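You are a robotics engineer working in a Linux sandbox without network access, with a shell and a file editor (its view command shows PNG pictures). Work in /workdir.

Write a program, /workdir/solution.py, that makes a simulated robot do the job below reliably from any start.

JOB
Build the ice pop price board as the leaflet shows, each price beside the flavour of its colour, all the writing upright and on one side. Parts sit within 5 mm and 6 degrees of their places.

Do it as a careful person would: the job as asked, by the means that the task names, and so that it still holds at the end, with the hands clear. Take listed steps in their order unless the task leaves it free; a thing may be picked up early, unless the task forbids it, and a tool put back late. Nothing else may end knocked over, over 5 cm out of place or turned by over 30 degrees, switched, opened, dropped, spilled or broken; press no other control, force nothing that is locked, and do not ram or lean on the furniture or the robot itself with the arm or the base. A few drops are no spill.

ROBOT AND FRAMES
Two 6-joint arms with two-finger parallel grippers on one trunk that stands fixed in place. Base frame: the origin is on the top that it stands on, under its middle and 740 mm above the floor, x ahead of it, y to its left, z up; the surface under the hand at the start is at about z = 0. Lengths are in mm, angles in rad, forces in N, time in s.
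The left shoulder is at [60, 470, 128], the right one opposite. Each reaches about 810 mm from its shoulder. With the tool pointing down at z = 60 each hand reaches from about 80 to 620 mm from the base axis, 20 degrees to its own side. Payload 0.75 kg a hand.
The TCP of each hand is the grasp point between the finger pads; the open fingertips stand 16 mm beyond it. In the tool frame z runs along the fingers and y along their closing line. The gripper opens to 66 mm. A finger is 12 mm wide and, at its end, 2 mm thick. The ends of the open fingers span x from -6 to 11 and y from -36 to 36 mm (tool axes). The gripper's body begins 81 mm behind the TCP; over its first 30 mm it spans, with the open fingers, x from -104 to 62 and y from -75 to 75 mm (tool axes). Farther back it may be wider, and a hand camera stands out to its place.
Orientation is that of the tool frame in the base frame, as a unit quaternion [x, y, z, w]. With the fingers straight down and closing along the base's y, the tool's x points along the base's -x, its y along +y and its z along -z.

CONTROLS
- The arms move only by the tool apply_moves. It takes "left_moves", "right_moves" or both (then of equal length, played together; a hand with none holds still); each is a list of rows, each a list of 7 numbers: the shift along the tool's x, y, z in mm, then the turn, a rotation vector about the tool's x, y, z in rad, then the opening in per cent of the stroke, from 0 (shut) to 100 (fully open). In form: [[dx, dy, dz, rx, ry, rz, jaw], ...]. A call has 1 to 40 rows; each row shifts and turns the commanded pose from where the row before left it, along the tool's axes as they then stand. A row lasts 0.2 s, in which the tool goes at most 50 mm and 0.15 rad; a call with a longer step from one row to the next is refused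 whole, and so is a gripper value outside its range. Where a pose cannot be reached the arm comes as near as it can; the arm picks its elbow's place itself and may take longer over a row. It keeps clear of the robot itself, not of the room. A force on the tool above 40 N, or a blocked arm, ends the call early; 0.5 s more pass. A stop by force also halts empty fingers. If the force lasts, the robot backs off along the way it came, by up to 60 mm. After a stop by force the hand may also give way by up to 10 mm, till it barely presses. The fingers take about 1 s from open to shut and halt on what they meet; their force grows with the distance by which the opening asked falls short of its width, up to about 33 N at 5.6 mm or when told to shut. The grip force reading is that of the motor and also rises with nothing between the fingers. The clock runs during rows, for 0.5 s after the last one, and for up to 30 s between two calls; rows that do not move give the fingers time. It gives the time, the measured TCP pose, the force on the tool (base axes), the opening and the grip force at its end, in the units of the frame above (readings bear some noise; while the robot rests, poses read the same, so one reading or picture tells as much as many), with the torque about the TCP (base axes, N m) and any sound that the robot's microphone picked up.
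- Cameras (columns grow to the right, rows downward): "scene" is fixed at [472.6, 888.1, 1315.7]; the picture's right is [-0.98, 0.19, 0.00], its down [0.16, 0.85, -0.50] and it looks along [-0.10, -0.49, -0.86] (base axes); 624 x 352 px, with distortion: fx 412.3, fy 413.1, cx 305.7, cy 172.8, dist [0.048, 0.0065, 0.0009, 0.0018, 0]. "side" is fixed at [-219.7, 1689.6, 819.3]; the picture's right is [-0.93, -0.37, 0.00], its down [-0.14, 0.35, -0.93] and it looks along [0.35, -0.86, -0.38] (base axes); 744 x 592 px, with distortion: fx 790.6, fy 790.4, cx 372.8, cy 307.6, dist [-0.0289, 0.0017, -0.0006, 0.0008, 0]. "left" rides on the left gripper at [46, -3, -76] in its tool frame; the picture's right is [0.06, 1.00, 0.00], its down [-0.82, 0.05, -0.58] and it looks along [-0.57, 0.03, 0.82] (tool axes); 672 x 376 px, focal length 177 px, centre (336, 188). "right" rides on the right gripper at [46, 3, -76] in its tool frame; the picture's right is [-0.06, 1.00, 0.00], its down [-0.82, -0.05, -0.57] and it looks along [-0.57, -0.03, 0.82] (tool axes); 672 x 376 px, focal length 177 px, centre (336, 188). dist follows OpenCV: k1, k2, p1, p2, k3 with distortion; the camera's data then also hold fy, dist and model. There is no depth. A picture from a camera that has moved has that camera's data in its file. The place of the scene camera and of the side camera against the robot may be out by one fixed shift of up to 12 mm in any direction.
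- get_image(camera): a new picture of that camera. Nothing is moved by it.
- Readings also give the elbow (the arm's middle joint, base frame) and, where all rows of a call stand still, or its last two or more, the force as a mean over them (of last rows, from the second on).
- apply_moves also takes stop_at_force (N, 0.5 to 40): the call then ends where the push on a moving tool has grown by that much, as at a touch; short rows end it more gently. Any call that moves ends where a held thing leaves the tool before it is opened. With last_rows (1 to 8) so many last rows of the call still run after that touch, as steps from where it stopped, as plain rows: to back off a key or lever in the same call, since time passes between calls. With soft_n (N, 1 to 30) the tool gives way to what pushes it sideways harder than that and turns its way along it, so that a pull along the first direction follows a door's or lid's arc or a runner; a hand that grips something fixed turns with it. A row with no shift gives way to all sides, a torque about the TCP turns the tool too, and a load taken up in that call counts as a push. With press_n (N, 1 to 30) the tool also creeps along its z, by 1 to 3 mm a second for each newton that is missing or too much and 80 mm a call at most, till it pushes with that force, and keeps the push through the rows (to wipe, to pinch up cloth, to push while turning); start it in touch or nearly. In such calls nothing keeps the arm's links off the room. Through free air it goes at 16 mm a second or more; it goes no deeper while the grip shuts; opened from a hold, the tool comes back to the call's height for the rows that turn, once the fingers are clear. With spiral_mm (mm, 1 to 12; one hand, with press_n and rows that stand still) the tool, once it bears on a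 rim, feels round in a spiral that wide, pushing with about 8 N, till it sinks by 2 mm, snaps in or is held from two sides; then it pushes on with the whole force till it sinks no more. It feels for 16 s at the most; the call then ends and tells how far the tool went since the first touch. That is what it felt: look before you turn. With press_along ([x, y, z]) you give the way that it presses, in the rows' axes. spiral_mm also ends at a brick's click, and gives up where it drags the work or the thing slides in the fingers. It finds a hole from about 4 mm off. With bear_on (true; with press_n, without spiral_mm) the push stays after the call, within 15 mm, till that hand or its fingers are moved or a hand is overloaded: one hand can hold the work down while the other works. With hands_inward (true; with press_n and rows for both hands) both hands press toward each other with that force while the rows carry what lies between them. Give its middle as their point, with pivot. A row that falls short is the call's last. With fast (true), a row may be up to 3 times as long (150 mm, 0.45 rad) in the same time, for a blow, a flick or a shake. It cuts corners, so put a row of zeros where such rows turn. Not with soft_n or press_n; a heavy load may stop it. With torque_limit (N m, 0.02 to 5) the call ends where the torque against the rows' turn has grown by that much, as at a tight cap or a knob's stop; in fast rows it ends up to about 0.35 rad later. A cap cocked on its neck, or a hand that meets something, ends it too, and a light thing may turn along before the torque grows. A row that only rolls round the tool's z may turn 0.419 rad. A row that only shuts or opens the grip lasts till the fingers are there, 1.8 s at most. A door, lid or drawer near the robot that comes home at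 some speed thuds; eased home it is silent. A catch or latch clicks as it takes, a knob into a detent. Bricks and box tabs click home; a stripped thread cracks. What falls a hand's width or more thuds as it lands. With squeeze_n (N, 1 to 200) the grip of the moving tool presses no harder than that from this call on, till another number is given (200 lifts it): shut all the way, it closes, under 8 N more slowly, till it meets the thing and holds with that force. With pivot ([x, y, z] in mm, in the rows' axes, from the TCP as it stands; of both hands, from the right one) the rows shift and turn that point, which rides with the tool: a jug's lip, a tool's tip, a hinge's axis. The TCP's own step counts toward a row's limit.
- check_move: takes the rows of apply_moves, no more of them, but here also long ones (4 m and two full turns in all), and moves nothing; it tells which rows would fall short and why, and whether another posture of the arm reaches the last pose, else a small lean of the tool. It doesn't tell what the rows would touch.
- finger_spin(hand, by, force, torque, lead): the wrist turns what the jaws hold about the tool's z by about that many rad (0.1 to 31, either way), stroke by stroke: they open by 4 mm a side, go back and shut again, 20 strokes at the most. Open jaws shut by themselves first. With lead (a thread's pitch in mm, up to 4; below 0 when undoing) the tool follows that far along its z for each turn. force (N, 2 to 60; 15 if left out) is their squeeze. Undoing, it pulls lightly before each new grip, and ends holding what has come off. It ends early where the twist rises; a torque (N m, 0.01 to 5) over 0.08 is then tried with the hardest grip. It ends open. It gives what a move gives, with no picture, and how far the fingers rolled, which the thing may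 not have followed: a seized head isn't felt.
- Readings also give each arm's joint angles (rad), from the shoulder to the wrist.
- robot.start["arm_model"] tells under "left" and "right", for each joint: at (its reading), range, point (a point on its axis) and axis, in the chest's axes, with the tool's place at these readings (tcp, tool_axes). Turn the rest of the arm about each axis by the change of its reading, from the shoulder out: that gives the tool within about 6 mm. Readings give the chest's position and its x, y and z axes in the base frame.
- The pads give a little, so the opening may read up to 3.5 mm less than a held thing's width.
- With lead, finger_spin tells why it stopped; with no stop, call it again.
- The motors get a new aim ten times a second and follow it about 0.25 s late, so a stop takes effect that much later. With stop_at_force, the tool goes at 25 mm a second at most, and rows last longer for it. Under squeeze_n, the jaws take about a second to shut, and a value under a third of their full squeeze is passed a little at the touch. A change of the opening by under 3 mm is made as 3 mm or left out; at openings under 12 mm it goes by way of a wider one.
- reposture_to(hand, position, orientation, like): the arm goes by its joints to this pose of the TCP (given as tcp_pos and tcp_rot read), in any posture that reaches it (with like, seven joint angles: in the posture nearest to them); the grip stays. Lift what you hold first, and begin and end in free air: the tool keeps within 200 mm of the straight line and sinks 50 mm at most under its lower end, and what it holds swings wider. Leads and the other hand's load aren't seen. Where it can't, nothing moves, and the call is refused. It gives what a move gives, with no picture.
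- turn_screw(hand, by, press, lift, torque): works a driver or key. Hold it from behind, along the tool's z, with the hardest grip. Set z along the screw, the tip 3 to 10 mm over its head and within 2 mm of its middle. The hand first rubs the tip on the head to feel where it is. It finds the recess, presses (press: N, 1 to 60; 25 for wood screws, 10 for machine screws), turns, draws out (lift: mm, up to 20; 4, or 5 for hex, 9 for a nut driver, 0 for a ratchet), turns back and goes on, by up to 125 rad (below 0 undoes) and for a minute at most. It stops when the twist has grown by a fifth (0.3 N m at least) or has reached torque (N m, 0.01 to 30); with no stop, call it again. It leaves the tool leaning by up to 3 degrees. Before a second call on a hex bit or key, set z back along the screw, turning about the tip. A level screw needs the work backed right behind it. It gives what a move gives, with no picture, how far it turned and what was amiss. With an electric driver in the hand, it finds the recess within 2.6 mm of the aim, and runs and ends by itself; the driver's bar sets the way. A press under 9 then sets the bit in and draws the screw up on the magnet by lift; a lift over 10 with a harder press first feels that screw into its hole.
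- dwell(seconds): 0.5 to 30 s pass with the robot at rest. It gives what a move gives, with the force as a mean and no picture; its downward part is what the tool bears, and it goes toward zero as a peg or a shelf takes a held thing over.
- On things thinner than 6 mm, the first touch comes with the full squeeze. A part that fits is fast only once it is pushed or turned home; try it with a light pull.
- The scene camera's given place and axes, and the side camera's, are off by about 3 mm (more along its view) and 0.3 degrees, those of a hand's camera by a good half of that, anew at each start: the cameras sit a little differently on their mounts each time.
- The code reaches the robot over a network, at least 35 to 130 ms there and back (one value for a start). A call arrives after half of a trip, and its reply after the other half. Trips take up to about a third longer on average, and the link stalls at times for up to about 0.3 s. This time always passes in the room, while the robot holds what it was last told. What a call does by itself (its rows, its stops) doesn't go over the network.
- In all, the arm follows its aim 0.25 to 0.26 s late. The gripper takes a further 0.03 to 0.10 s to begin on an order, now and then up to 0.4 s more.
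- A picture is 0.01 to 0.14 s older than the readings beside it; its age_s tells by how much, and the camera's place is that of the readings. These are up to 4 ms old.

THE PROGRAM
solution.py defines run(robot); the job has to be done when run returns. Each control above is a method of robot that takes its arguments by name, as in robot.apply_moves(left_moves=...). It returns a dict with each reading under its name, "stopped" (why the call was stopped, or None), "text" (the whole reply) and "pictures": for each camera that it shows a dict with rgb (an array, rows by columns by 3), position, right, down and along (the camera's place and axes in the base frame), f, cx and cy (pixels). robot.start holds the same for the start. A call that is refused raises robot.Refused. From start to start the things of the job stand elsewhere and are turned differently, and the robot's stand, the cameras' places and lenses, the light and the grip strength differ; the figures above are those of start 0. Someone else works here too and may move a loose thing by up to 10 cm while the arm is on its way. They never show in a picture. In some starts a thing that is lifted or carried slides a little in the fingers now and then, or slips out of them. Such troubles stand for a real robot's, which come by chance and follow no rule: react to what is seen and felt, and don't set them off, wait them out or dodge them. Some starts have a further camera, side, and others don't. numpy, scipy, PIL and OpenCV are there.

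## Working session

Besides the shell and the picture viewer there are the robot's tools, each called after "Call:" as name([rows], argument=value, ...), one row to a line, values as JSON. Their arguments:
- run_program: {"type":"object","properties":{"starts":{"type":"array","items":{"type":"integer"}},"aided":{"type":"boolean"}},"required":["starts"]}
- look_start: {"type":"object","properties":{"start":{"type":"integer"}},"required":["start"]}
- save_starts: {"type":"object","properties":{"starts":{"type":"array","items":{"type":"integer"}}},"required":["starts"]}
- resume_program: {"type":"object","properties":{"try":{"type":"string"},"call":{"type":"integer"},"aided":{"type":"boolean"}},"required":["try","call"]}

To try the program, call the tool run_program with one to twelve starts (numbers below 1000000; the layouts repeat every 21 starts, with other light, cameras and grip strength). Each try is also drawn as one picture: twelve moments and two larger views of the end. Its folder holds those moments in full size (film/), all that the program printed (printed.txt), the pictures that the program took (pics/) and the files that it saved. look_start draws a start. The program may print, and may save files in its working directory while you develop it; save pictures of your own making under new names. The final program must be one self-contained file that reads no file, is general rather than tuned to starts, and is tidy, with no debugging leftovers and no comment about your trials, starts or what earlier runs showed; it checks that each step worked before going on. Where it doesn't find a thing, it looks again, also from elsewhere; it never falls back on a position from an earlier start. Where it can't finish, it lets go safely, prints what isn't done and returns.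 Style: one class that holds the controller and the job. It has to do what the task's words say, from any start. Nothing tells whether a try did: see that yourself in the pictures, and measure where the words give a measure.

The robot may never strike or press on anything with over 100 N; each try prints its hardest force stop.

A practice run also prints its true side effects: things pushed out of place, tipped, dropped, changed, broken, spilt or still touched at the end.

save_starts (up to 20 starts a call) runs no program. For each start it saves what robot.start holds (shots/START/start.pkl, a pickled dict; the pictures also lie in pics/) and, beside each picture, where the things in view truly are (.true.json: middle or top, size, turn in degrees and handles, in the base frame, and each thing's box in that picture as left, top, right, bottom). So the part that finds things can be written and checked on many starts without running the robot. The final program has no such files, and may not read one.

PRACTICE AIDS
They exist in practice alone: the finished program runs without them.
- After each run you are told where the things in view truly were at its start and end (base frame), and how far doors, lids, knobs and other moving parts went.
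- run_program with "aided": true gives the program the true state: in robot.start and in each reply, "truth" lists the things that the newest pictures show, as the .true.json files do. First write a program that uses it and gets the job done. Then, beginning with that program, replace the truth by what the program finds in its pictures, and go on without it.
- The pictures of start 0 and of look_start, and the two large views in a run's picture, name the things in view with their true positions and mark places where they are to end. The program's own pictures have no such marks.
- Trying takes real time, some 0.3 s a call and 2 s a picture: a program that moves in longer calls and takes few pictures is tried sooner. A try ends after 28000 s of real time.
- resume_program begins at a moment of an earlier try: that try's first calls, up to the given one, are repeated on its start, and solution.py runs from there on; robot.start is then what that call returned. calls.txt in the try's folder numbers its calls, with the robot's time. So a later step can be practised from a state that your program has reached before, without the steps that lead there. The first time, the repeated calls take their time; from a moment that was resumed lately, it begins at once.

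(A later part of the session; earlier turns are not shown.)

View /workdir/last96.png

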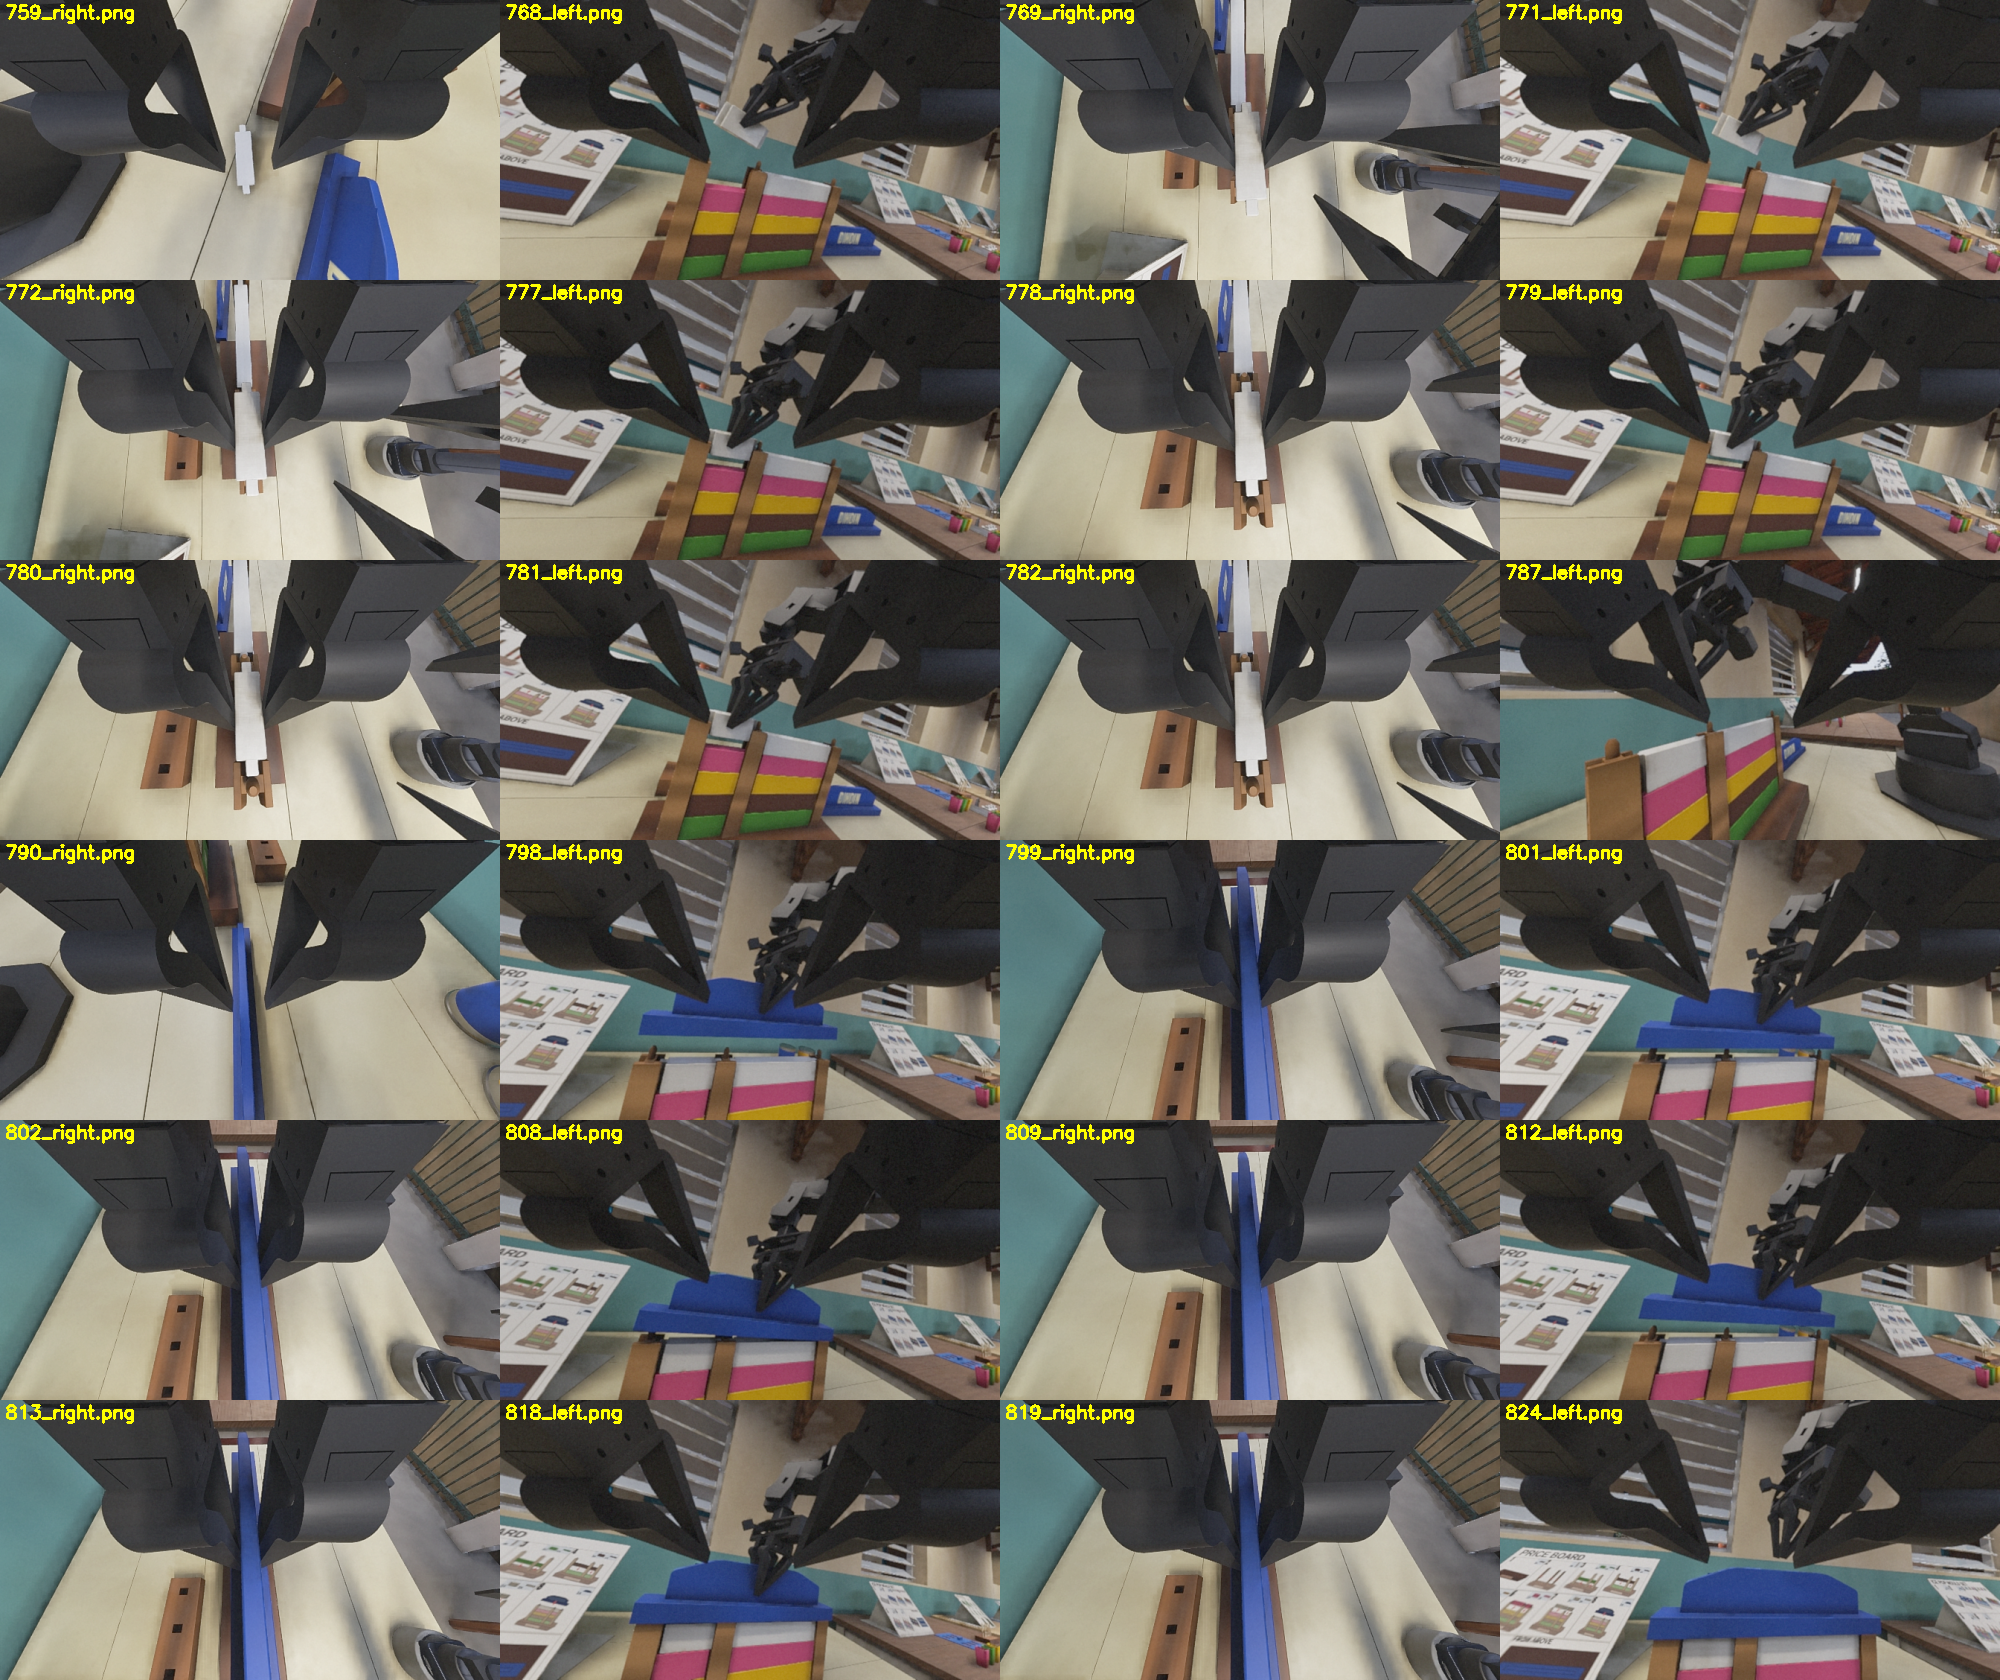

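Call:
run_program(starts=[97,98,99,100,101,103])

```text
start 97: the program ran to its end; ended at 853 s after 463 calls; force stops 0; side effects: none; picture: runs/033_start97/film.png
truly, at the start (base frame, mm): price board foot middle [303.0, -30.0, 20.0], turned -90.0 degrees; grooved post middle [454.0, 44.0, 110.0], turned -96.0 degrees; grooved post middle [447.0, -26.0, 110.0], turned -96.0 degrees; grooved post middle [440.0, -95.0, 110.0], turned -96.0 degrees; coconut slat middle [268.0, 338.0, 16.0], turned -75.0 degrees; white price tile middle [612.0, -273.0, 16.0], turned -116.0 degrees; strawberry slat middle [326.0, 181.0, 16.0], turned -177.0 degrees; pink price tile middle [551.0, -383.0, 16.0], turned -67.0 degrees; mango slat middle [338.0, 341.0, 16.0], turned -98.0 degrees; yellow price tile middle [113.0, -108.0, 16.0], turned -32.0 degrees; chocolate slat middle [413.0, 387.0, 16.0], turned -102.0 degrees; brown price tile middle [308.0, -484.0, 16.0], turned 172.0 degrees; lime slat middle [110.0, 134.0, 16.0], turned -112.0 degrees; green price tile middle [258.0, -368.0, 16.0], turned -12.0 degrees; headboard middle [401.0, -300.0, 39.0], turned 91.0 degrees; post block middle [447.0, -26.0, 19.0], turned -96.0 degrees
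truly, at the end (base frame, mm): price board foot middle [303.0, -30.0, 20.0], turned -90.0 degrees; grooved post middle [303.0, 101.0, 113.0], turned -90.0 degrees; grooved post middle [303.0, -162.0, 113.0], turned -90.0 degrees; grooved post middle [303.0, -75.0, 113.0], turned -90.0 degrees; coconut slat middle [303.0, 13.0, 184.0], turned -90.0 degrees; white price tile middle [303.0, -120.0, 184.0], turned -90.0 degrees; strawberry slat middle [303.0, 12.0, 152.0], turned -90.0 degrees; pink price tile middle [303.0, -118.0, 152.0], turned -90.0 degrees; mango slat middle [303.0, 14.0, 120.0], turned -90.0 degrees; yellow price tile middle [303.0, -118.0, 120.0], turned -90.0 degrees; chocolate slat middle [303.0, 12.0, 88.0], turned -90.0 degrees; brown price tile middle [302.0, -118.0, 88.0], turned -90.0 degrees; lime slat middle [304.0, 12.0, 56.0], turned -90.0 degrees; green price tile middle [303.0, -118.0, 56.0], turned -90.0 degrees; headboard middle [303.0, -30.0, 241.0], turned -90.0 degrees; price board leaflet middle [593.0, 365.0, 133.0], turned -96.0 degrees
The price board is built.

start 98: the program ran to its end; ended at 1038 s after 580 calls; force stops 0; side effects: none; picture: runs/033_start98/film.png
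truly, at the start (base frame, mm): price board foot middle [301.0, -64.0, 20.0], turned 100.0 degrees; grooved post middle [490.0, -13.0, 110.0], turned -101.0 degrees; grooved post middle [477.0, -82.0, 110.0], turned -101.0 degrees; grooved post middle [465.0, -151.0, 110.0], turned -101.0 degrees; coconut slat middle [141.0, 269.0, 16.0], turned -61.0 degrees; white price tile middle [130.0, -193.0, 16.0], turned -117.0 degrees; strawberry slat middle [432.0, 172.0, 16.0], turned 90.0 degrees; pink price tile middle [179.0, -374.0, 16.0], turned -61.0 degrees; mango slat middle [238.0, 237.0, 16.0], turned -90.0 degrees; yellow price tile middle [270.0, -516.0, 16.0], turned 174.0 degrees; chocolate slat middle [433.0, 382.0, 16.0], turned -41.0 degrees; brown price tile middle [281.0, -325.0, 16.0], turned 44.0 degrees; lime slat middle [95.0, 44.0, 16.0], turned 105.0 degrees; green price tile middle [290.0, -423.0, 16.0], turned -1.0 degrees; headboard middle [552.0, -319.0, 39.0], turned -15.0 degrees; post block middle [477.0, -82.0, 19.0], turned -101.0 degrees
truly, at the end (base frame, mm): price board foot middle [301.0, -64.0, 20.0], turned 100.0 degrees; grooved post middle [280.0, 65.0, 113.0], turned -80.0 degrees; grooved post middle [294.0, -20.0, 113.0], turned -81.0 degrees; grooved post middle [323.0, -194.0, 113.0], turned -80.0 degrees; coconut slat middle [141.0, 269.0, 16.0], turned -61.0 degrees; white price tile middle [130.0, -193.0, 16.0], turned -117.0 degrees; strawberry slat middle [309.0, -108.0, 152.0], turned 100.0 degrees; pink price tile middle [179.0, -374.0, 16.0], turned -61.0 degrees; mango slat middle [308.0, -108.0, 120.0], turned 100.0 degrees; yellow price tile middle [287.0, 24.0, 120.0], turned 99.0 degrees; chocolate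 slat middle [308.0, -107.0, 88.0], turned 99.0 degrees; brown price tile middle [287.0, 23.0, 88.0], turned 99.0 degrees; lime slat middle [309.0, -106.0, 56.0], turned 99.0 degrees; green price tile middle [287.0, 23.0, 56.0], turned 99.0 degrees; headboard middle [552.0, -319.0, 39.0], turned -15.0 degrees
the post 1 doesn't go in
the right hand doesn't reach the pink tile in this way
the right hand doesn't reach the pink tile in this way
the right hand doesn't reach the pink tile in this way
the right hand doesn't get to the pink tile
the right hand doesn't reach the pink tile in this way
the right hand doesn't reach the pink tile in this way
the right hand doesn't reach the pink tile in this way
the right hand doesn't reach the pink tile in this way
the pink tile can't be put in its place
Not in place: pink tile, white slat, white tile, headboard

start 99: the program ran to its end; ended at 1037 s after 552 calls; force stops 0; side effects: none; picture: runs/033_start99/film.png
truly, at the start (base frame, mm): price board foot middle [333.0, -141.0, 20.0], turned 101.0 degrees; grooved post middle [513.0, 32.0, 110.0], turned -93.0 degrees; grooved post middle [510.0, -38.0, 110.0], turned -93.0 degrees; grooved post middle [507.0, -108.0, 110.0], turned -93.0 degrees; coconut slat middle [360.0, 240.0, 16.0], turned -90.0 degrees; white price tile middle [101.0, -279.0, 16.0], turned -27.0 degrees; strawberry slat middle [488.0, 236.0, 16.0], turned 129.0 degrees; pink price tile middle [174.0, 11.0, 16.0], turned -112.0 degrees; mango slat middle [308.0, 153.0, 16.0], turned -83.0 degrees; yellow price tile middle [100.0, -157.0, 16.0], turned 93.0 degrees; chocolate slat middle [433.0, 117.0, 16.0], turned 1.0 degrees; brown price tile middle [481.0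, -206.0, 16.0], turned -5.0 degrees; lime slat middle [210.0, 345.0, 16.0], turned 175.0 degrees; green price tile middle [410.0, -535.0, 16.0], turned -47.0 degrees; headboard middle [497.0, -421.0, 39.0], turned 169.0 degrees; post block middle [510.0, -38.0, 19.0], turned -93.0 degrees
truly, at the end (base frame, mm): price board foot middle [333.0, -141.0, 20.0], turned 101.0 degrees; grooved post middle [309.0, -12.0, 113.0], turned -79.0 degrees; grooved post middle [325.0, -97.0, 113.0], turned -80.0 degrees; grooved post middle [357.0, -270.0, 113.0], turned -79.0 degrees; coconut slat middle [341.0, -185.0, 184.0], turned 101.0 degrees; white price tile middle [317.0, -54.0, 184.0], turned 101.0 degrees; strawberry slat middle [341.0, -184.0, 152.0], turned 101.0 degrees; pink price tile middle [317.0, -53.0, 152.0], turned 101.0 degrees; mango slat middle [341.0, -184.0, 120.0], turned 101.0 degrees; yellow price tile middle [317.0, -54.0, 120.0], turned 101.0 degrees; chocolate slat middle [341.0, -184.0, 88.0], turned 100.0 degrees; brown price tile middle [317.0, -54.0, 88.0], turned 101.0 degrees; lime slat middle [341.0, -184.0, 56.0], turned 101.0 degrees; green price tile middle [317.0, -55.0, 56.0], turned 101.0 degrees; headboard middle [334.0, -141.0, 241.0], turned 101.0 degrees
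The price board is built.

start 100: the program ran to its end; ended at 945 s after 514 calls; force stops 0; side effects: none; picture: runs/033_start100/film.png
truly, at the start (base frame, mm): price board foot middle [303.0, -130.0, 20.0], turned -90.0 degrees; grooved post middle [465.0, -79.0, 110.0], turned -71.0 degrees; grooved post middle [488.0, -145.0, 110.0], turned -71.0 degrees; grooved post middle [511.0, -212.0, 110.0], turned -71.0 degrees; coconut slat middle [340.0, 195.0, 16.0], turned -97.0 degrees; white price tile middle [166.0, -608.0, 16.0], turned -128.0 degrees; strawberry slat middle [509.0, 138.0, 16.0], turned 113.0 degrees; pink price tile middle [110.0, -154.0, 16.0], turned -86.0 degrees; mango slat middle [142.0, 145.0, 16.0], turned -67.0 degrees; yellow price tile middle [674.0, -276.0, 16.0], turned -22.0 degrees; chocolate slat middle [420.0, 74.0, 16.0], turned -87.0 degrees; brown price tile middle [268.0, -416.0, 16.0], turned -118.0 degrees; lime slat middle [264.0, 208.0, 16.0], turned -100.0 degrees; green price tile middle [330.0, -513.0, 16.0], turned 82.0 degrees; headboard middle [404.0, -589.0, 39.0], turned 91.0 degrees; post block middle [488.0, -145.0, 19.0], turned -71.0 degrees
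truly, at the end (base frame, mm): price board foot middle [303.0, -130.0, 20.0], turned -90.0 degrees; grooved post middle [303.0, 1.0, 113.0], turned -90.0 degrees; grooved post middle [303.0, -261.0, 113.0], turned -90.0 degrees; grooved post middle [303.0, -175.0, 113.0], turned -90.0 degrees; coconut slat middle [303.0, -87.0, 184.0], turned -90.0 degrees; white price tile middle [302.0, -218.0, 184.0], turned -90.0 degrees; strawberry slat middle [302.0, -88.0, 152.0], turned -90.0 degrees; pink price tile middle [303.0, -218.0, 152.0], turned -90.0 degrees; mango slat middle [303.0, -86.0, 120.0], turned -90.0 degrees; yellow price tile middle [303.0, -218.0, 120.0], turned -90.0 degrees; chocolate slat middle [302.0, -86.0, 88.0], turned -90.0 degrees; brown price tile middle [303.0, -217.0, 88.0], turned -90.0 degrees; lime slat middle [302.0, -87.0, 56.0], turned -90.0 degrees; green price tile middle [303.0, -217.0, 56.0], turned -90.0 degrees; headboard middle [302.0, -131.0, 241.0], turned -90.0 degrees
The price board is built.

start 101: the program ran to its end; ended at 973 s after 520 calls; force stops 0; side effects: none; picture: runs/033_start101/film.png
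truly, at the start (base frame, mm): price board foot middle [277.0, -117.0, 20.0], turned -84.0 degrees; grooved post middle [422.0, -58.0, 110.0], turned -91.0 degrees; grooved post middle [421.0, -128.0, 110.0], turned -91.0 degrees; grooved post middle [420.0, -198.0, 110.0], turned -91.0 degrees; coconut slat middle [249.0, 217.0, 16.0], turned 91.0 degrees; white price tile middle [100.0, -322.0, 16.0], turned -176.0 degrees; strawberry slat middle [451.0, 84.0, 16.0], turned 107.0 degrees; pink price tile middle [79.0, -93.0, 16.0], turned 48.0 degrees; mango slat middle [2.0, 162.0, 16.0], turned 178.0 degrees; yellow price tile middle [518.0, -242.0, 16.0], turned -176.0 degrees; chocolate slat middle [313.0, 167.0, 16.0], turned -93.0 degrees; brown price tile middle [179.0, -364.0, 16.0], turned -170.0 degrees; lime slat middle [130.0, 57.0, 16.0], turned 86.0 degrees; green price tile middle [490.0, -436.0, 16.0], turned 66.0 degrees; headboard middle [349.0, -493.0, 39.0], turned -75.0 degrees; post block middle [421.0, -128.0, 19.0], turned -91.0 degrees
truly, at the end (base frame, mm): price board foot middle [277.0, -117.0, 20.0], turned -84.0 degrees; grooved post middle [291.0, -248.0, 113.0], turned -84.0 degrees; grooved post middle [264.0, 14.0, 113.0], turned -84.0 degrees; grooved post middle [282.0, -162.0, 113.0], turned 95.0 degrees; coconut slat middle [274.0, -73.0, 184.0], turned -84.0 degrees; white price tile middle [286.0, -204.0, 184.0], turned -84.0 degrees; strawberry slat middle [274.0, -75.0, 152.0], turned -84.0 degrees; pink price tile middle [286.0, -204.0, 152.0], turned -85.0 degrees; mango slat middle [273.0, -75.0, 120.0], turned -84.0 degrees; yellow price tile middle [286.0, -206.0, 120.0], turned -84.0 degrees; chocolate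 slat middle [273.0, -75.0, 88.0], turned -84.0 degrees; brown price tile middle [287.0, -206.0, 88.0], turned -84.0 degrees; lime slat middle [272.0, -74.0, 56.0], turned -84.0 degrees; green price tile middle [287.0, -205.0, 56.0], turned -84.0 degrees; headboard middle [278.0, -117.0, 241.0], turned -84.0 degrees; post block middle [421.0, -128.0, 19.0], turned -91.0 degrees
the right hand doesn't reach the white tile in this way
the right hand doesn't reach the white tile in this way
The price board is built.

start 103: the program ran to its end; ended at 1126 s after 616 calls; force stops 0; side effects: none; picture: runs/033_start103/film.png
truly, at the start (base frame, mm): price board foot middle [268.0, -63.0, 20.0], turned 56.0 degrees; grooved post middle [475.0, 77.0, 110.0], turned -90.0 degrees; grooved post middle [475.0, 7.0, 110.0], turned -90.0 degrees; grooved post middle [474.0, -63.0, 110.0], turned -90.0 degrees; coconut slat middle [338.0, 250.0, 16.0], turned -97.0 degrees; white price tile middle [219.0, -291.0, 16.0], turned -81.0 degrees; strawberry slat middle [496.0, 348.0, 16.0], turned -95.0 degrees; pink price tile middle [39.0, -308.0, 16.0], turned -161.0 degrees; mango slat middle [155.0, 252.0, 16.0], turned 131.0 degrees; yellow price tile middle [288.0, -334.0, 16.0], turned 103.0 degrees; chocolate slat middle [413.0, 282.0, 16.0], turned 98.0 degrees; brown price tile middle [450.0, -298.0, 16.0], turned -120.0 degrees; lime slat middle [252.0, 258.0, 16.0], turned -95.0 degrees; green price tile middle [442.0, -420.0, 16.0], turned -148.0 degrees; headboard middle [557.0, -68.0, 39.0], turned 85.0 degrees; post block middle [475.0, 7.0, 19.0], turned -90.0 degrees
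truly, at the end (base frame, mm): price board foot middle [268.0, -63.0, 20.0], turned 56.0 degrees; grooved post middle [341.0, 46.0, 113.0], turned -124.0 degrees; grooved post middle [293.0, -26.0, 113.0], turned -123.0 degrees; grooved post middle [195.0, -172.0, 113.0], turned -124.0 degrees; coconut slat middle [244.0, -99.0, 184.0], turned 56.0 degrees; white price tile middle [317.0, 11.0, 184.0], turned 56.0 degrees; strawberry slat middle [244.0, -100.0, 152.0], turned 56.0 degrees; pink price tile middle [316.0, 10.0, 152.0], turned 56.0 degrees; mango slat middle [244.0, -100.0, 120.0], turned 56.0 degrees; yellow price tile middle [318.0, 11.0, 120.0], turned 56.0 degrees; chocolate slat middle [244.0, -100.0, 88.0], turned 56.0 degrees; brown price tile middle [317.0, 11.0, 88.0], turned 56.0 degrees; lime slat middle [244.0, -99.0, 56.0], turned 57.0 degrees; green price tile middle [316.0, 10.0, 56.0], turned 56.0 degrees; headboard middle [269.0, -63.0, 241.0], turned 57.0 degrees
something keeps the right hand off the post 1
The price board is built.
```

```bash
cd /workdir && cp solution.py final_033.py && tail -110 runs/033_start98/calls.txt | cut -c1-260; cat mk.py; cat mkres.py; cat ed.py
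```

```text
466 802.8 s get_image
467 804.0 s apply_moves
468 804.1 s get_image
469 804.3 s get_image
470 805.5 s apply_moves
471 806.5 s apply_moves
472 807.5 s apply_moves
473 811.8 s apply_moves
474 811.9 s get_image
475 812.1 s get_image
476 813.5 s apply_moves
477 815.6 s apply_moves
478 817.4 s apply_moves
479 824.0 s apply_moves
480 824.1 s get_image
481 827.5 s apply_moves
482 829.9 s apply_moves
483 830.0 s get_image
484 831.5 s apply_moves
485 832.5 s apply_moves
486 834.0 s apply_moves
487 835.6 s apply_moves
488 838.0 s apply_moves
489 843.8 s apply_moves
490 847.1 s apply_moves
491 848.5 s apply_moves
492 852.5 s apply_moves
493 852.6 s get_image
494 852.9 s get_image
495 854.2 s apply_moves
496 854.4 s get_image
497 854.6 s get_image
498 855.7 s apply_moves
499 856.7 s apply_moves
500 860.2 s apply_moves
501 860.3 s get_image
502 860.5 s get_image
503 861.9 s apply_moves
504 863.1 s apply_moves
505 865.0 s apply_moves
506 869.3 s apply_moves
507 869.5 s get_image
508 873.6 s apply_moves
509 879.7 s apply_moves
510 879.9 s get_image
511 881.0 s apply_moves
512 881.8 s reposture_to
513 882.7 s apply_moves
514 883.5 s reposture_to
515 884.3 s apply_moves
516 885.1 s reposture_to
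517 886.0 s apply_moves
518 886.8 s reposture_to
519 887.8 s apply_moves
520 888.7 s reposture_to
521 890.1 s apply_moves
522 897.5 s apply_moves
523 901.6 s apply_moves
524 901.8 s get_image
525 903.2 s apply_moves
526 904.4 s apply_moves
527 905.3 s reposture_to
528 906.8 s apply_moves
529 919.5 s apply_moves
530 919.7 s get_image
531 921.2 s apply_moves
532 922.2 s apply_moves
533 923.0 s reposture_to
534 924.5 s apply_moves
535 931.5 s apply_moves
536 935.8 s apply_moves
537 935.9 s get_image
538 937.0 s apply_moves
539 938.0 s apply_moves
540 939.0 s apply_moves
541 939.9 s apply_moves
542 951.3 s apply_moves
543 955.6 s apply_moves
544 955.8 s get_image
545 957.1 s apply_moves
546 958.3 s apply_moves
547 959.2 s reposture_to
548 960.6 s apply_moves
549 977.4 s apply_moves
550 977.5 s get_image
551 978.9 s apply_moves
552 980.1 s apply_moves
553 980.9 s reposture_to
554 982.4 s apply_moves
555 993.9 s apply_moves
556 998.1 s apply_moves
557 998.2 s get_image
558 999.4 s apply_moves
559 1000.2 s reposture_to
560 1001.1 s apply_moves
561 1001.9 s reposture_to
562 1002.8 s apply_moves
563 1003.6 s reposture_to
564 1004.4 s apply_moves
565 1005.2 s reposture_to
566 1006.1 s apply_moves
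567 1006.9 s reposture_to
568 1008.4 s apply_moves
569 1026.0 s apply_moves
570 1026.1 s get_image
571 1027.4 s apply_moves
572 1028.2 s apply_moves
573 1029.8 s apply_moves
574 1033.7 s apply_moves
575 1037.7 s apply_moves
import glob,sys
def source(dev=True):
    src=''.join(open(f).read() for f in sorted(glob.glob('/workdir/src/[0-9]_*.py')))
    if dev:
        a="support=share @ matched / (share.sum() + 1e-9)";assert src.count(a)==1
        src=src.replace(a,a+", edges=edges, matched=matched")
    return src
if __name__=='__main__':
    dev='final' not in sys.argv
    src=source(dev)+(open('/workdir/src/dev.py').read() if dev else '')
    for f in sys.argv[1:]:
        if f.endswith('.py'): src+=open(f).read()
    compile(src,'s','exec');open('/workdir/solution.py','w').write(src);print(len(src.splitlines()),'lines')
"""mkres.py RUN N 'code' : solution.py that starts from the state saved before picture N"""
import sys,pickle,base64,zlib,subprocess,glob
st=pickle.load(open(f'runs/{sys.argv[1]}/s%03d.pkl'%int(sys.argv[2]),'rb'))['state']
blob=base64.b64encode(zlib.compress(pickle.dumps(st))).decode()
open('/tmp/x_res.py','w').write('''
import base64, zlib
def run(robot):
    w = Wrap(robot); w.start = dict(robot.start); w.start['pictures'] = {h: robot.get_image(camera=h)['pictures'][h] for h in HANDS}
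    b = Dev(w); st = pickle.loads(zlib.decompress(base64.b64decode("%s")))
    b.clutter = CLUTTER; b.covariance = st['cov'].astype(float) + 1e-9 * np.eye(len(st['cov']))
    T = lambda i: None if i is None else b.things[i]
    for t, x in zip(b.things, st['things']): vars(t).update(x); t.base = T(x['base'])
    for h, a in b.arms.items(): vars(a).update(st['arms'][h]); a.load = T(st['arms'][h]['load'])
    b.posts = [T(i) for i in st['posts']]; by = {t.name: t for t in b.things}
    try:
        %s
    except Exception: print(traceback.format_exc()[-900:])
'''%(blob,sys.argv[3].replace('\n','\n        ')))
subprocess.run(['python','mk.py','/tmp/x_res.py'])
def sub(f,a,b):
    f='/workdir/src/'+[n for n in __import__('os').listdir('/workdir/src') if n.startswith(str(f)+'_')][0]
    s=open(f).read();assert s.count(a)==1,(f,a,s.count(a));open(f,'w').write(s.replace(a,b))
def between(f,a,z,b):
    f='/workdir/src/'+[n for n in __import__('os').listdir('/workdir/src') if n.startswith(str(f)+'_')][0]
    s=open(f).read();assert s.count(a)==1,(f,a,s.count(a));i=s.index(a);j=s.index(z,i) if z else len(s);open(f,'w').write(s[:i]+b+s[j:])
```

View /workdir/runs/033_start98/film.png

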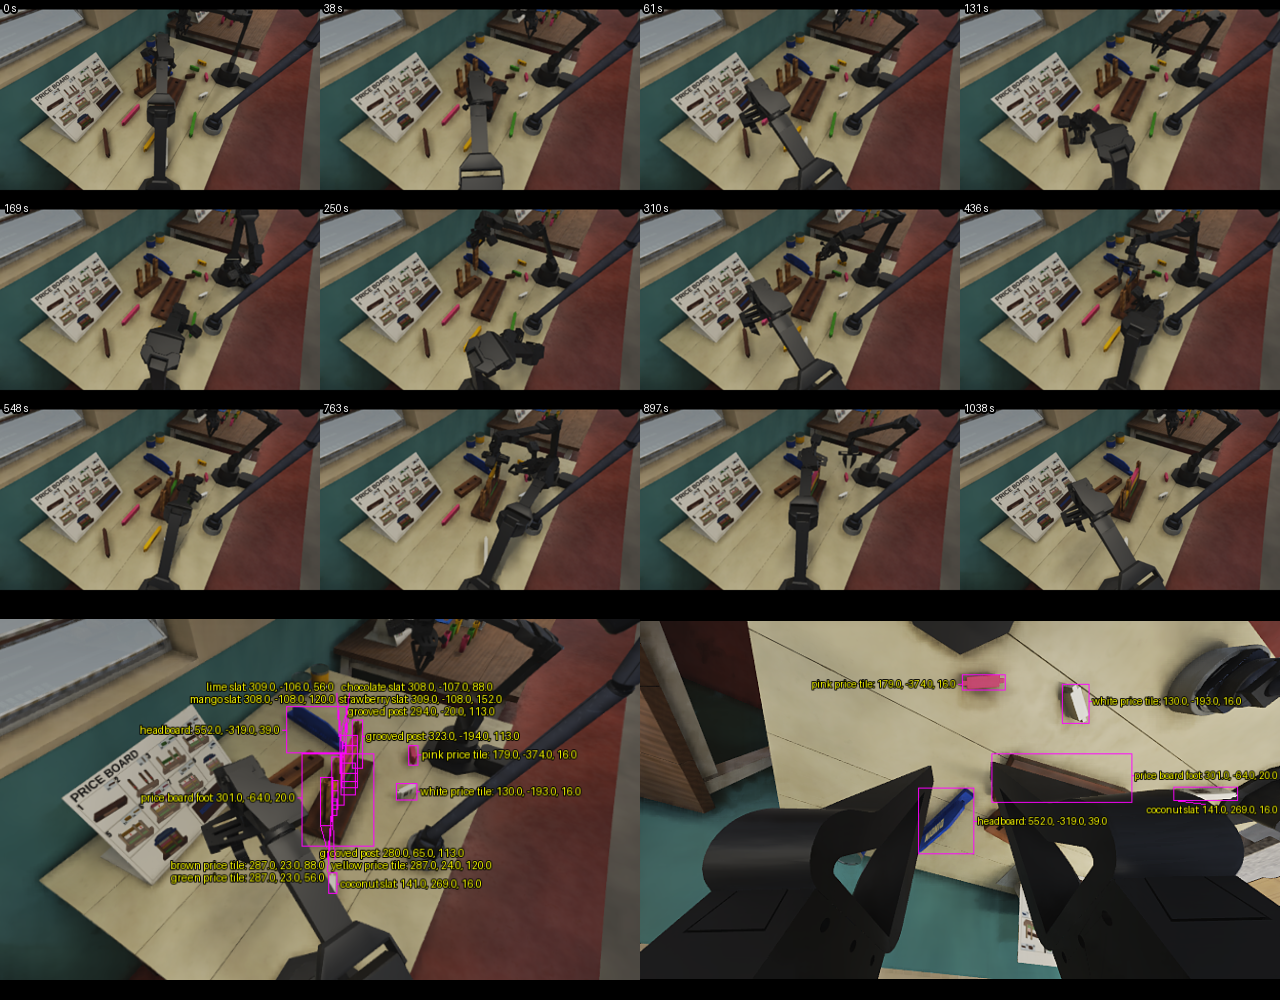

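```bash
cd /workdir && cat src/dev.py; grep -h "out of reach" -r runs/02[5-9]*/printed.txt runs/03[01]*/printed.txt | cut -c1-420 | head -30; grep -l "check_move" -r runs/*/solution.py | head
```

```text
# ======== development logging
import pickle, time, os, traceback
LOG = open('log.txt', 'w', buffering=1)
def f1(v, n=1): return ' '.join('%.*f' % (n, x) for x in np.ravel(v))
def tw(P): e = twist(P); return f1(e[:3]) + ' | ' + f1(np.degrees(e[3:]))
class Wrap:
    def __init__(s, r): s.r = r; s.start = r.start; s.Refused = r.Refused; s.n = 0; s.t = 0; s.last = r.start; s.truth = None
    def __getattr__(s, k):
        def call(**a):
            s.n += 1; o = getattr(s.r, k)(**a); s.t = o.get('time', s.t)
            if 'left_tcp_pos' in o: s.last = o
            if o.get('stopped') or o.get('heard'): LOG.write('   !! call %d %s %s\n' % (s.n, o.get('stopped'), o.get('heard')))
            for key in o:
                if 'reach' in key or 'short' in key: LOG.write('   !! call %d %s %s\n' % (s.n, key[:24], o[key]))
            if 'truth' in o: s.truth = o['truth']
            if k == 'get_image': s.rgb = o['pictures'][a['camera']]['rgb']
            return o
        return call
class Dev(PriceBoard):
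    depth = 0; npic = 0; fits = None
    def log(s, *a): LOG.write('%5.0f c%d %s%s\n' % (s.robot.t, s.robot.n, ' ' * s.depth, ' '.join(map(str, a))))
    def picture(s, hand):
        v = super().picture(hand); s.npic += 1; v.n = s.npic; v.rgb = s.robot.rgb; return v
    def match(s, view, thing, doubt=0):
        f = super().match(view, thing, doubt)
        if f is not None and s.fits is not None: s.fits.append((thing, f))
        return f
    def state(s):
        ix = lambda t: None if t is None else [x.name for x in s.things].index(t.name)
        return dict(cov=s.covariance.astype(np.float32), arms={h: {**vars(a), 'load': ix(a.load), 'errors': a.errors.copy()} for h, a in s.arms.items()},
                    things=[{**vars(t), 'base': ix(t.base), 'faces': dict(t.faces)} for t in s.things], posts=[ix(p) for p in s.posts])
    def observe(s, hand):
        s.fits = []; before = s.state(); v = super().observe(hand); fits, s.fits = s.fits, None
        im = cv2.resize(v.rgb, None, fx=2, fy=2, interpolation=cv2.INTER_CUBIC)
        for t, f in fits:
            for u, m, o in zip(f.edges.pixels, f.matched, f.edges.outline):
                cv2.circle(im, tuple(np.rint(((u + .5) * 2 - .5) * 16).astype(int)), 12, ((0, 255, 255) if f.good else (255, 160, 0)) if m else (255, 0, 0) if o else (128, 0, 255), -1, cv2.LINE_AA, 4)
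        cv2.imwrite('o%03d.jpg' % v.n, im[..., ::-1], [1, 88])
        if KEEP: pickle.dump(dict(state=before, hand=hand, q=v.q, gap=v.gap, png=cv2.imencode('.png', v.rgb)[1], focal=v.focal, centre=v.centre), open('s%03d.pkl' % v.n, 'wb'))
        short = lambda t: ''.join(w[0] for w in t.name.split()) if ' ' in t.name else t.name[:4]
        s.log('pic', v.n, hand, 'ok', sum(f.good for t, f in fits), 'bad', *['%s:%.2f/%.0f/%.0f' % (short(t), f.support, f.size, f.change @ np.linalg.solve(f.prior, f.change)) for t, f in fits if not f.good],
              *['HELD %.2f/%.0f d %s' % (f.support, f.size, tw(from_twist(f.change))) for t, f in fits if t.holder])
        return v
    def follow(s, hand, path, slack=0.002, free=True):
        a = s.arms[hand]; rec = dict(hand=hand, q0=a.q.copy(), aim0=a.aim.copy(), path=np.array(path), lag=a.lag.copy(), free=free, load=a.load and a.load.kind, slack=slack)
        ok = super().follow(hand, path, slack, free); MOVES.append({**rec, 'q': a.q.copy(), 'aim': a.aim.copy()})
        if len(path) < 12 or not free:
            T = true_links(hand, path[-1], s.arms[hand].errors)[2]; N = s.tool(hand); e = s.foot.pose[:3, :3].T @ (N[:3, 3] - T[:3, 3]) if s.foot.pose is not None else [0]
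            s.log('  mv', hand[0], len(path), 'z %.0f miss' % N[2, 3], f1(e), '| %.1f' % np.degrees(norm(twist(inv(T) @ N)[3:])), 'F', f1(s.robot.last[hand + '_contact_force'], 0))
        return ok
    def check_grip(s, thing, observer=None):
        super().check_grip(thing, observer); a = s.arms[thing.holder]
        s.log('grip', tw(inv(a.grasp.tool) @ inv(thing.pose)), 'gap %.1f' % a.gap, 'to goal', tw(inv(s.goal(thing, s.height(thing))) @ s.pose(thing)), 'h %.1f' % s.height(thing))
    def height(s, thing): return s.pose(thing)[2, 3] - s.goal(thing)[2, 3]
    def lag_behind(s, thing, pose):
        r = super().lag_behind(thing, pose); s.log('DIP', thing.name, '%.1f' % r); return r
    def is_seated(s, thing):
        thing.pose is None or s.log('SEAT', thing.name, tw(inv(s.foot.pose @ s.seat_of(thing)) @ thing.pose)); return super().is_seated(thing)
    def orient(s, thing):
        super().orient(thing); s.log('faces', thing.name, {k: (round(float(v[0]), 2), round(float(ink(v[1])), 3)) for k, v in thing.faces.items()}, thing.oriented, thing.writing and -1 in thing.faces and 'like %.2f %.2f ref %.2f' % (likeness(thing.faces[-1][1], thing.writing[1]), likeness(thing.faces[-1][1][::-1, ::-1], thing.writing[1]), thing.writing[0]))
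    def recognise(s, views, thing, searched, area=TABLE_AREA):
        if KEEP: pickle.dump(dict(state=s.state(), thing=thing.name, area=area, views=[dict(hand=v.hand, q=v.q, gap=v.gap, png=cv2.imencode('.png', v.rgb)[1], focal=v.focal, centre=v.centre) for v in views], truth=s.robot.truth), open('r%03d.pkl' % s.npic, 'wb'))
        ok = super().recognise(views, thing, searched, area)
        if ok:
            c = moved(thing.pose, (BULK[thing.kind].min((0, 1)) + BULK[thing.kind].max((0, 1))) / 2); s.log('FOUND', thing.name, f1(c), 'x', f1(thing.pose[:3, 0], 2), 'z', f1(thing.pose[:3, 2], 2))
            if s.robot.truth: s.log('TRUE', min((t for t in s.robot.truth if 'centre' in t), key=lambda t: norm(t['centre'] - c)))
        return ok
    def guesses(s, views, thing, area=TABLE_AREA):
        g = super().guesses(views, thing, area); s.log('guess', thing.name, *['%.2f%s(%s)' % (c, '~' * l, f1(moved(P, marks(thing.kind)).mean(0), 0)) for c, P, l in g[:3]]); return g
    def plan(s, thing):
        t0 = time.process_time(); p = super().plan(thing); s.log('plan %.1f' % p[0], p[1], p[3] and p[3].func.__name__, 'cpu %.0f' % (time.process_time() - t0)); return p
    def turn_frame(s, thing, turn):
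        s.log('turn', thing.name, f1(np.diag(turn)[:3], 0)); super().turn_frame(thing, turn)
def traced(name):
    inner = getattr(Dev, name)
    def f(s, *a, **k):
        s.log(name.upper(), *[getattr(x, 'name', x if isinstance(x, str) else tw(x.tool) + ' lean %.0f open %.0f' % (x.lean, x.opening) if isinstance(x, np.record) else '') for x in a]); s.depth += 1
        try: return inner(s, *a, **k)
        except RuntimeError as e: s.log('TROUBLE', e); raise
        finally: s.depth -= 1
    setattr(Dev, name, f)
for n in 'install pick insert set_down seek survey_table let_go withdraw hand_over push_home put_aside drag_clear inspect recognise locate'.split(): traced(n)
KEEP = True; MOVES = []
def run(robot):
    b = Dev(Wrap(robot)); t0 = time.process_time()
    try: b.build()
    except Exception: print(traceback.format_exc()[-700:])
    pickle.dump(MOVES, open('moves.pkl', 'wb')); b.log('END cpu %.0f' % (time.process_time() - t0), 'pics', b.npic)
runs/002_start0/solution.py
runs/011_start5/solution.py
runs/014_start25/solution.py
runs/016_start25/solution.py
```

```bash
cd /workdir && cat devlib.py; ls; ls runs | wc -l; df -h /workdir | tail -1; nproc
```

```text
import types,glob,pickle,numpy as np,cv2
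from tools import *
np.set_printoptions(precision=2,suppress=True,linewidth=200)
def build(*extra):
    import mk;src=mk.source()+''.join(extra)
    open('/tmp/built.py','w').write(src);m=types.ModuleType('S');exec(compile(src,'/tmp/built.py','exec'),m.__dict__);return m
COL=dict(coconut='white',strawberry='pink',mango='yellow',chocolate='brown',lime='green')
def true_things(S,start):
    out=[]
    for t in truth(start%21):
        n=t['name'];k=next((k for k in('foot','block','post','headboard','slat','tile','leaflet') if k in n),None)
        if not k: continue
        c=dict(foot='foot',block='block',post='post',headboard='blue',leaflet='white').get(k) or COL.get(n.split()[0],n.split()[0])
        out.append((k,c,S.frame([*t['centre'][:2],t['foot_top_z'][0]+(30 if k=='post' else 0)],np.radians(t['yaw'])*S.Z)))
    return out
def overlay(rgb,fits,k=2):
    im=cv2.resize(rgb,None,fx=k,fy=k,interpolation=cv2.INTER_CUBIC)
    for f in fits:
        for u,m,o in zip(f.edges.pixels,f.matched,f.edges.outline):
            cv2.circle(im,tuple(np.rint(((u+.5)*k-.5)*16).astype(int)),14,((0,255,255) if f.good else (255,160,0)) if m else (255,0,0) if o else (128,0,255),-1,cv2.LINE_AA,4)
    return im
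NS=types.SimpleNamespace
def survey_views(S,f):
    D=pickle.load(open(f,'rb'));rob=NS(start=D['start']);b=S.PriceBoard(rob);views=[]
    for v in D['views']:
        for h in S.HANDS:b.arms[h].q=v['q'][h]
        rob.get_image=lambda camera:dict(pictures={camera:v['pic']});views.append(b.picture(v['hand']));views[-1].rgb=v['pic']['rgb']
    b.clutter=b.clutter[:0]
    return b,views
def errors(S,b,st,sym=True):
    out={};T=true_things(S,st)
    for t in b.things:
        c=[P for k,c,P in T if k==t.kind and (k not in('slat','tile') or c==t.colour)]
        if t.pose is None: out[t.name]=None
        elif c:
            e=min((S.twist(S.inv(P)@t.pose@F) for P in c for F in([np.eye(4),S.HALF_TURN] if t.kind not in('foot','leaflet') and (sym or t.kind in('post','block')) else [np.eye(4)])),key=lambda e:S.norm(e[:3])+100*S.norm(e[3:]));out[t.name]=np.r_[e[:3],np.degrees(e[3:])]
    return out
def restore(S,run,n):
    from mock import Mock
    d=glob.glob(f'/workdir/runs/{run}')[0];D=pickle.load(open(d+'/s%03d.pkl'%n,'rb'));st=D['state']
    rob=Mock(S,int(d.split('start')[1])%21%20);b=S.PriceBoard(rob);b.clutter=S.CLUTTER;b.covariance=st['cov'].astype(float)+1e-9*np.eye(len(st['cov']))
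    T=lambda i:None if i is None else b.things[i]
    for t,x in zip(b.things,st['things']):vars(t).update(x);t.base=T(x['base'])
    for h,a in b.arms.items():vars(a).update(st['arms'][h]);a.load=T(st['arms'][h]['load']);rob.q[h]=a.q.copy();rob.cmd[h]=S.link_poses(h,a.aim)[2];rob.gap[h]=a.gap
    b.posts=[T(i) for i in st['posts']];b.by={t.name:t for t in b.things};b.hand=D['hand']
    rgb=cv2.imdecode(D['png'],1);a=b.arms[b.hand];C=S.link_poses(b.hand,D['q'][b.hand])[2]@a.mount
    pic=dict(rgb=rgb,right=C[:3,0],down=C[:3,1],along=C[:3,2],position=C[:3,3],f=D['focal'],cx=D['centre'][0]+.5,cy=D['centre'][1]+.5)
    rob.get_image=lambda camera:dict(pictures={camera:pic});b.rgb=rgb
    return b
def load_pic(f):
    p={k:np.array(v) for k,v in json.load(open(f[:-3]+'json')).items()};p['rgb']=cv2.imread(f)[...,::-1].copy();p['f']=float(p['f']);return p
def run_views(S,run,n=22):
    """survey views of a run, from its pics"""
    d=glob.glob(f'/workdir/runs/{run}')[0];start=dict(pictures={});D=pickle.load(open(sorted(glob.glob(d+'/s[0-9]*.pkl'))[0],'rb'))['state']
    from mock import Mock
    rob=Mock(S,int(d.split('start')[1])%21%20);b=S.PriceBoard(rob);views=[]
    for h in S.HANDS:b.arms[h].mount=D['arms'][h]['mount']
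    for f in [f for f in sorted(glob.glob(d+'/pics/*.png')) if '/000_' not in f][:n]:
        h=f.split('_')[-1][:-4];p=load_pic(f);rob.get_image=lambda camera:dict(pictures={camera:p})
        b.arms[S.OTHER[h]].q=S.joint_angles(S.OTHER[h],S.stand_pose(S.OTHER[h],*S.HOME));views.append(b.picture(h));views[-1].rgb=p['rgb']
    return b,views
def restore_r(S,run,n):
    from mock import Mock
    d=glob.glob(f'/workdir/runs/{run}')[0];D=pickle.load(open(d+'/r%03d.pkl'%n,'rb'));st=D['state']
    rob=Mock(S,int(d.split('start')[1])%21%20);b=S.PriceBoard(rob);b.clutter=S.CLUTTER;b.covariance=st['cov'].astype(float)+1e-9*np.eye(len(st['cov']))
    T=lambda i:None if i is None else b.things[i]
    for t,x in zip(b.things,st['things']):vars(t).update(x);t.base=T(x['base'])
    for h,a in b.arms.items():vars(a).update(st['arms'][h]);a.load=T(st['arms'][h]['load'])
    b.posts=[T(i) for i in st['posts']];b.by={t.name:t for t in b.things};views=[]
    for v in D['views']:
        rgb=cv2.imdecode(v['png'],1);tab=S.table_colour(rgb,b.arms[v['hand']].tint)
        views.append(NS(hand=v['hand'],q=v['q'],gap=v['gap'],image=((rgb/255)**2.2).astype(np.float32),colours=S.colour_bits(rgb,tab),focal=v['focal'],centre=v['centre'],rgb=rgb))
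    return b,views,b.by[D['thing']],D['area']

def true_board(S,st):
    from mock import Mock
    b=S.PriceBoard(Mock(S,st));b.clutter=S.CLUTTER;T=true_things(S,st)
    for h,a in b.arms.items(): a.q=S.joint_angles(h,S.stand_pose(h,*S.HOME));a.aim=a.q.copy()
    for t in b.things:
        c=[P for k,c,P in T if k==t.kind and (k not in('slat','tile') or c==t.colour)]
        if c and t.kind!='post': t.pose=c[0];t.oriented=True
    if b.block.pose is None:
        ps=[P for k,c,P in T if k=='post'];b.block.pose=ps[0].copy();b.block.pose[:3,3]=np.mean([P[:3,3] for P in ps],0)*(1,1,0)
    if b.leaflet.pose is None:
        for d in glob.glob('runs/0[12]*_start*'):
            fs=sorted(glob.glob(d+'/s[0-9]*.pkl'))
            if fs and int(d.split('start')[1])%21==st: b.leaflet.pose=pickle.load(open(fs[0],'rb'))['state']['things'][2]['pose'];break
    for p in b.posts:p.pose=b.block.pose@p.seat
    b.by={t.name:t for t in b.things}
    return b
def stage(S,b,name):
    for t in b.posts+b.pieces+[b.headboard]:
        if t.name==name: return t
        t.pose=b.foot.pose@b.seat_of(t);t.base=b.foot
a1.py
a2.py
a3.py
a4.py
a5.py
b1.py
b2.py
b3.py
b4.py
b5.py
b6.py
b7.py
c1.py
c2.py
c3.py
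c4.py
c5.py
cs.pkl
cs.py
cs2.py
cu.py
devlib.py
e1.py
e2.py
e3.py
e4.py
e5.py
e6.py
e7.py
e8.py
ed.py
endpics.py
ends032.png
f1.py
f2.py
f3.py
fa.pkl
fa.py
faces.pkl
faces2.pkl
fb.py
final_033.py
ins.py
jm.py
last96.png
lf.py
lg.sh
lib0.py
m1.py
mc.py
mc1.pkl
mc2.pkl
mc2.py
mc3.py
mc3_1.pkl
mc3_2.pkl
mc4.py
mem.py
mk.py
mkres.py
mock.py
p1.py
pics
pl.py
plan.py
pr.py
pr2.py
ps.py
r1.py
r2.py
r3.py
rel.py
runs
seg.sh
sh.py
shots
sm.py
solution.py
src
src_009
src_012
src_017
src_021
src_025
src_030
src_031
start0
t1.py
t2.py
t3.py
t4.py
tools.py
v
vis0.py
wrap.py
xe.py
125
/dev/vda        252G  8.0G   74G  10% /
2
```

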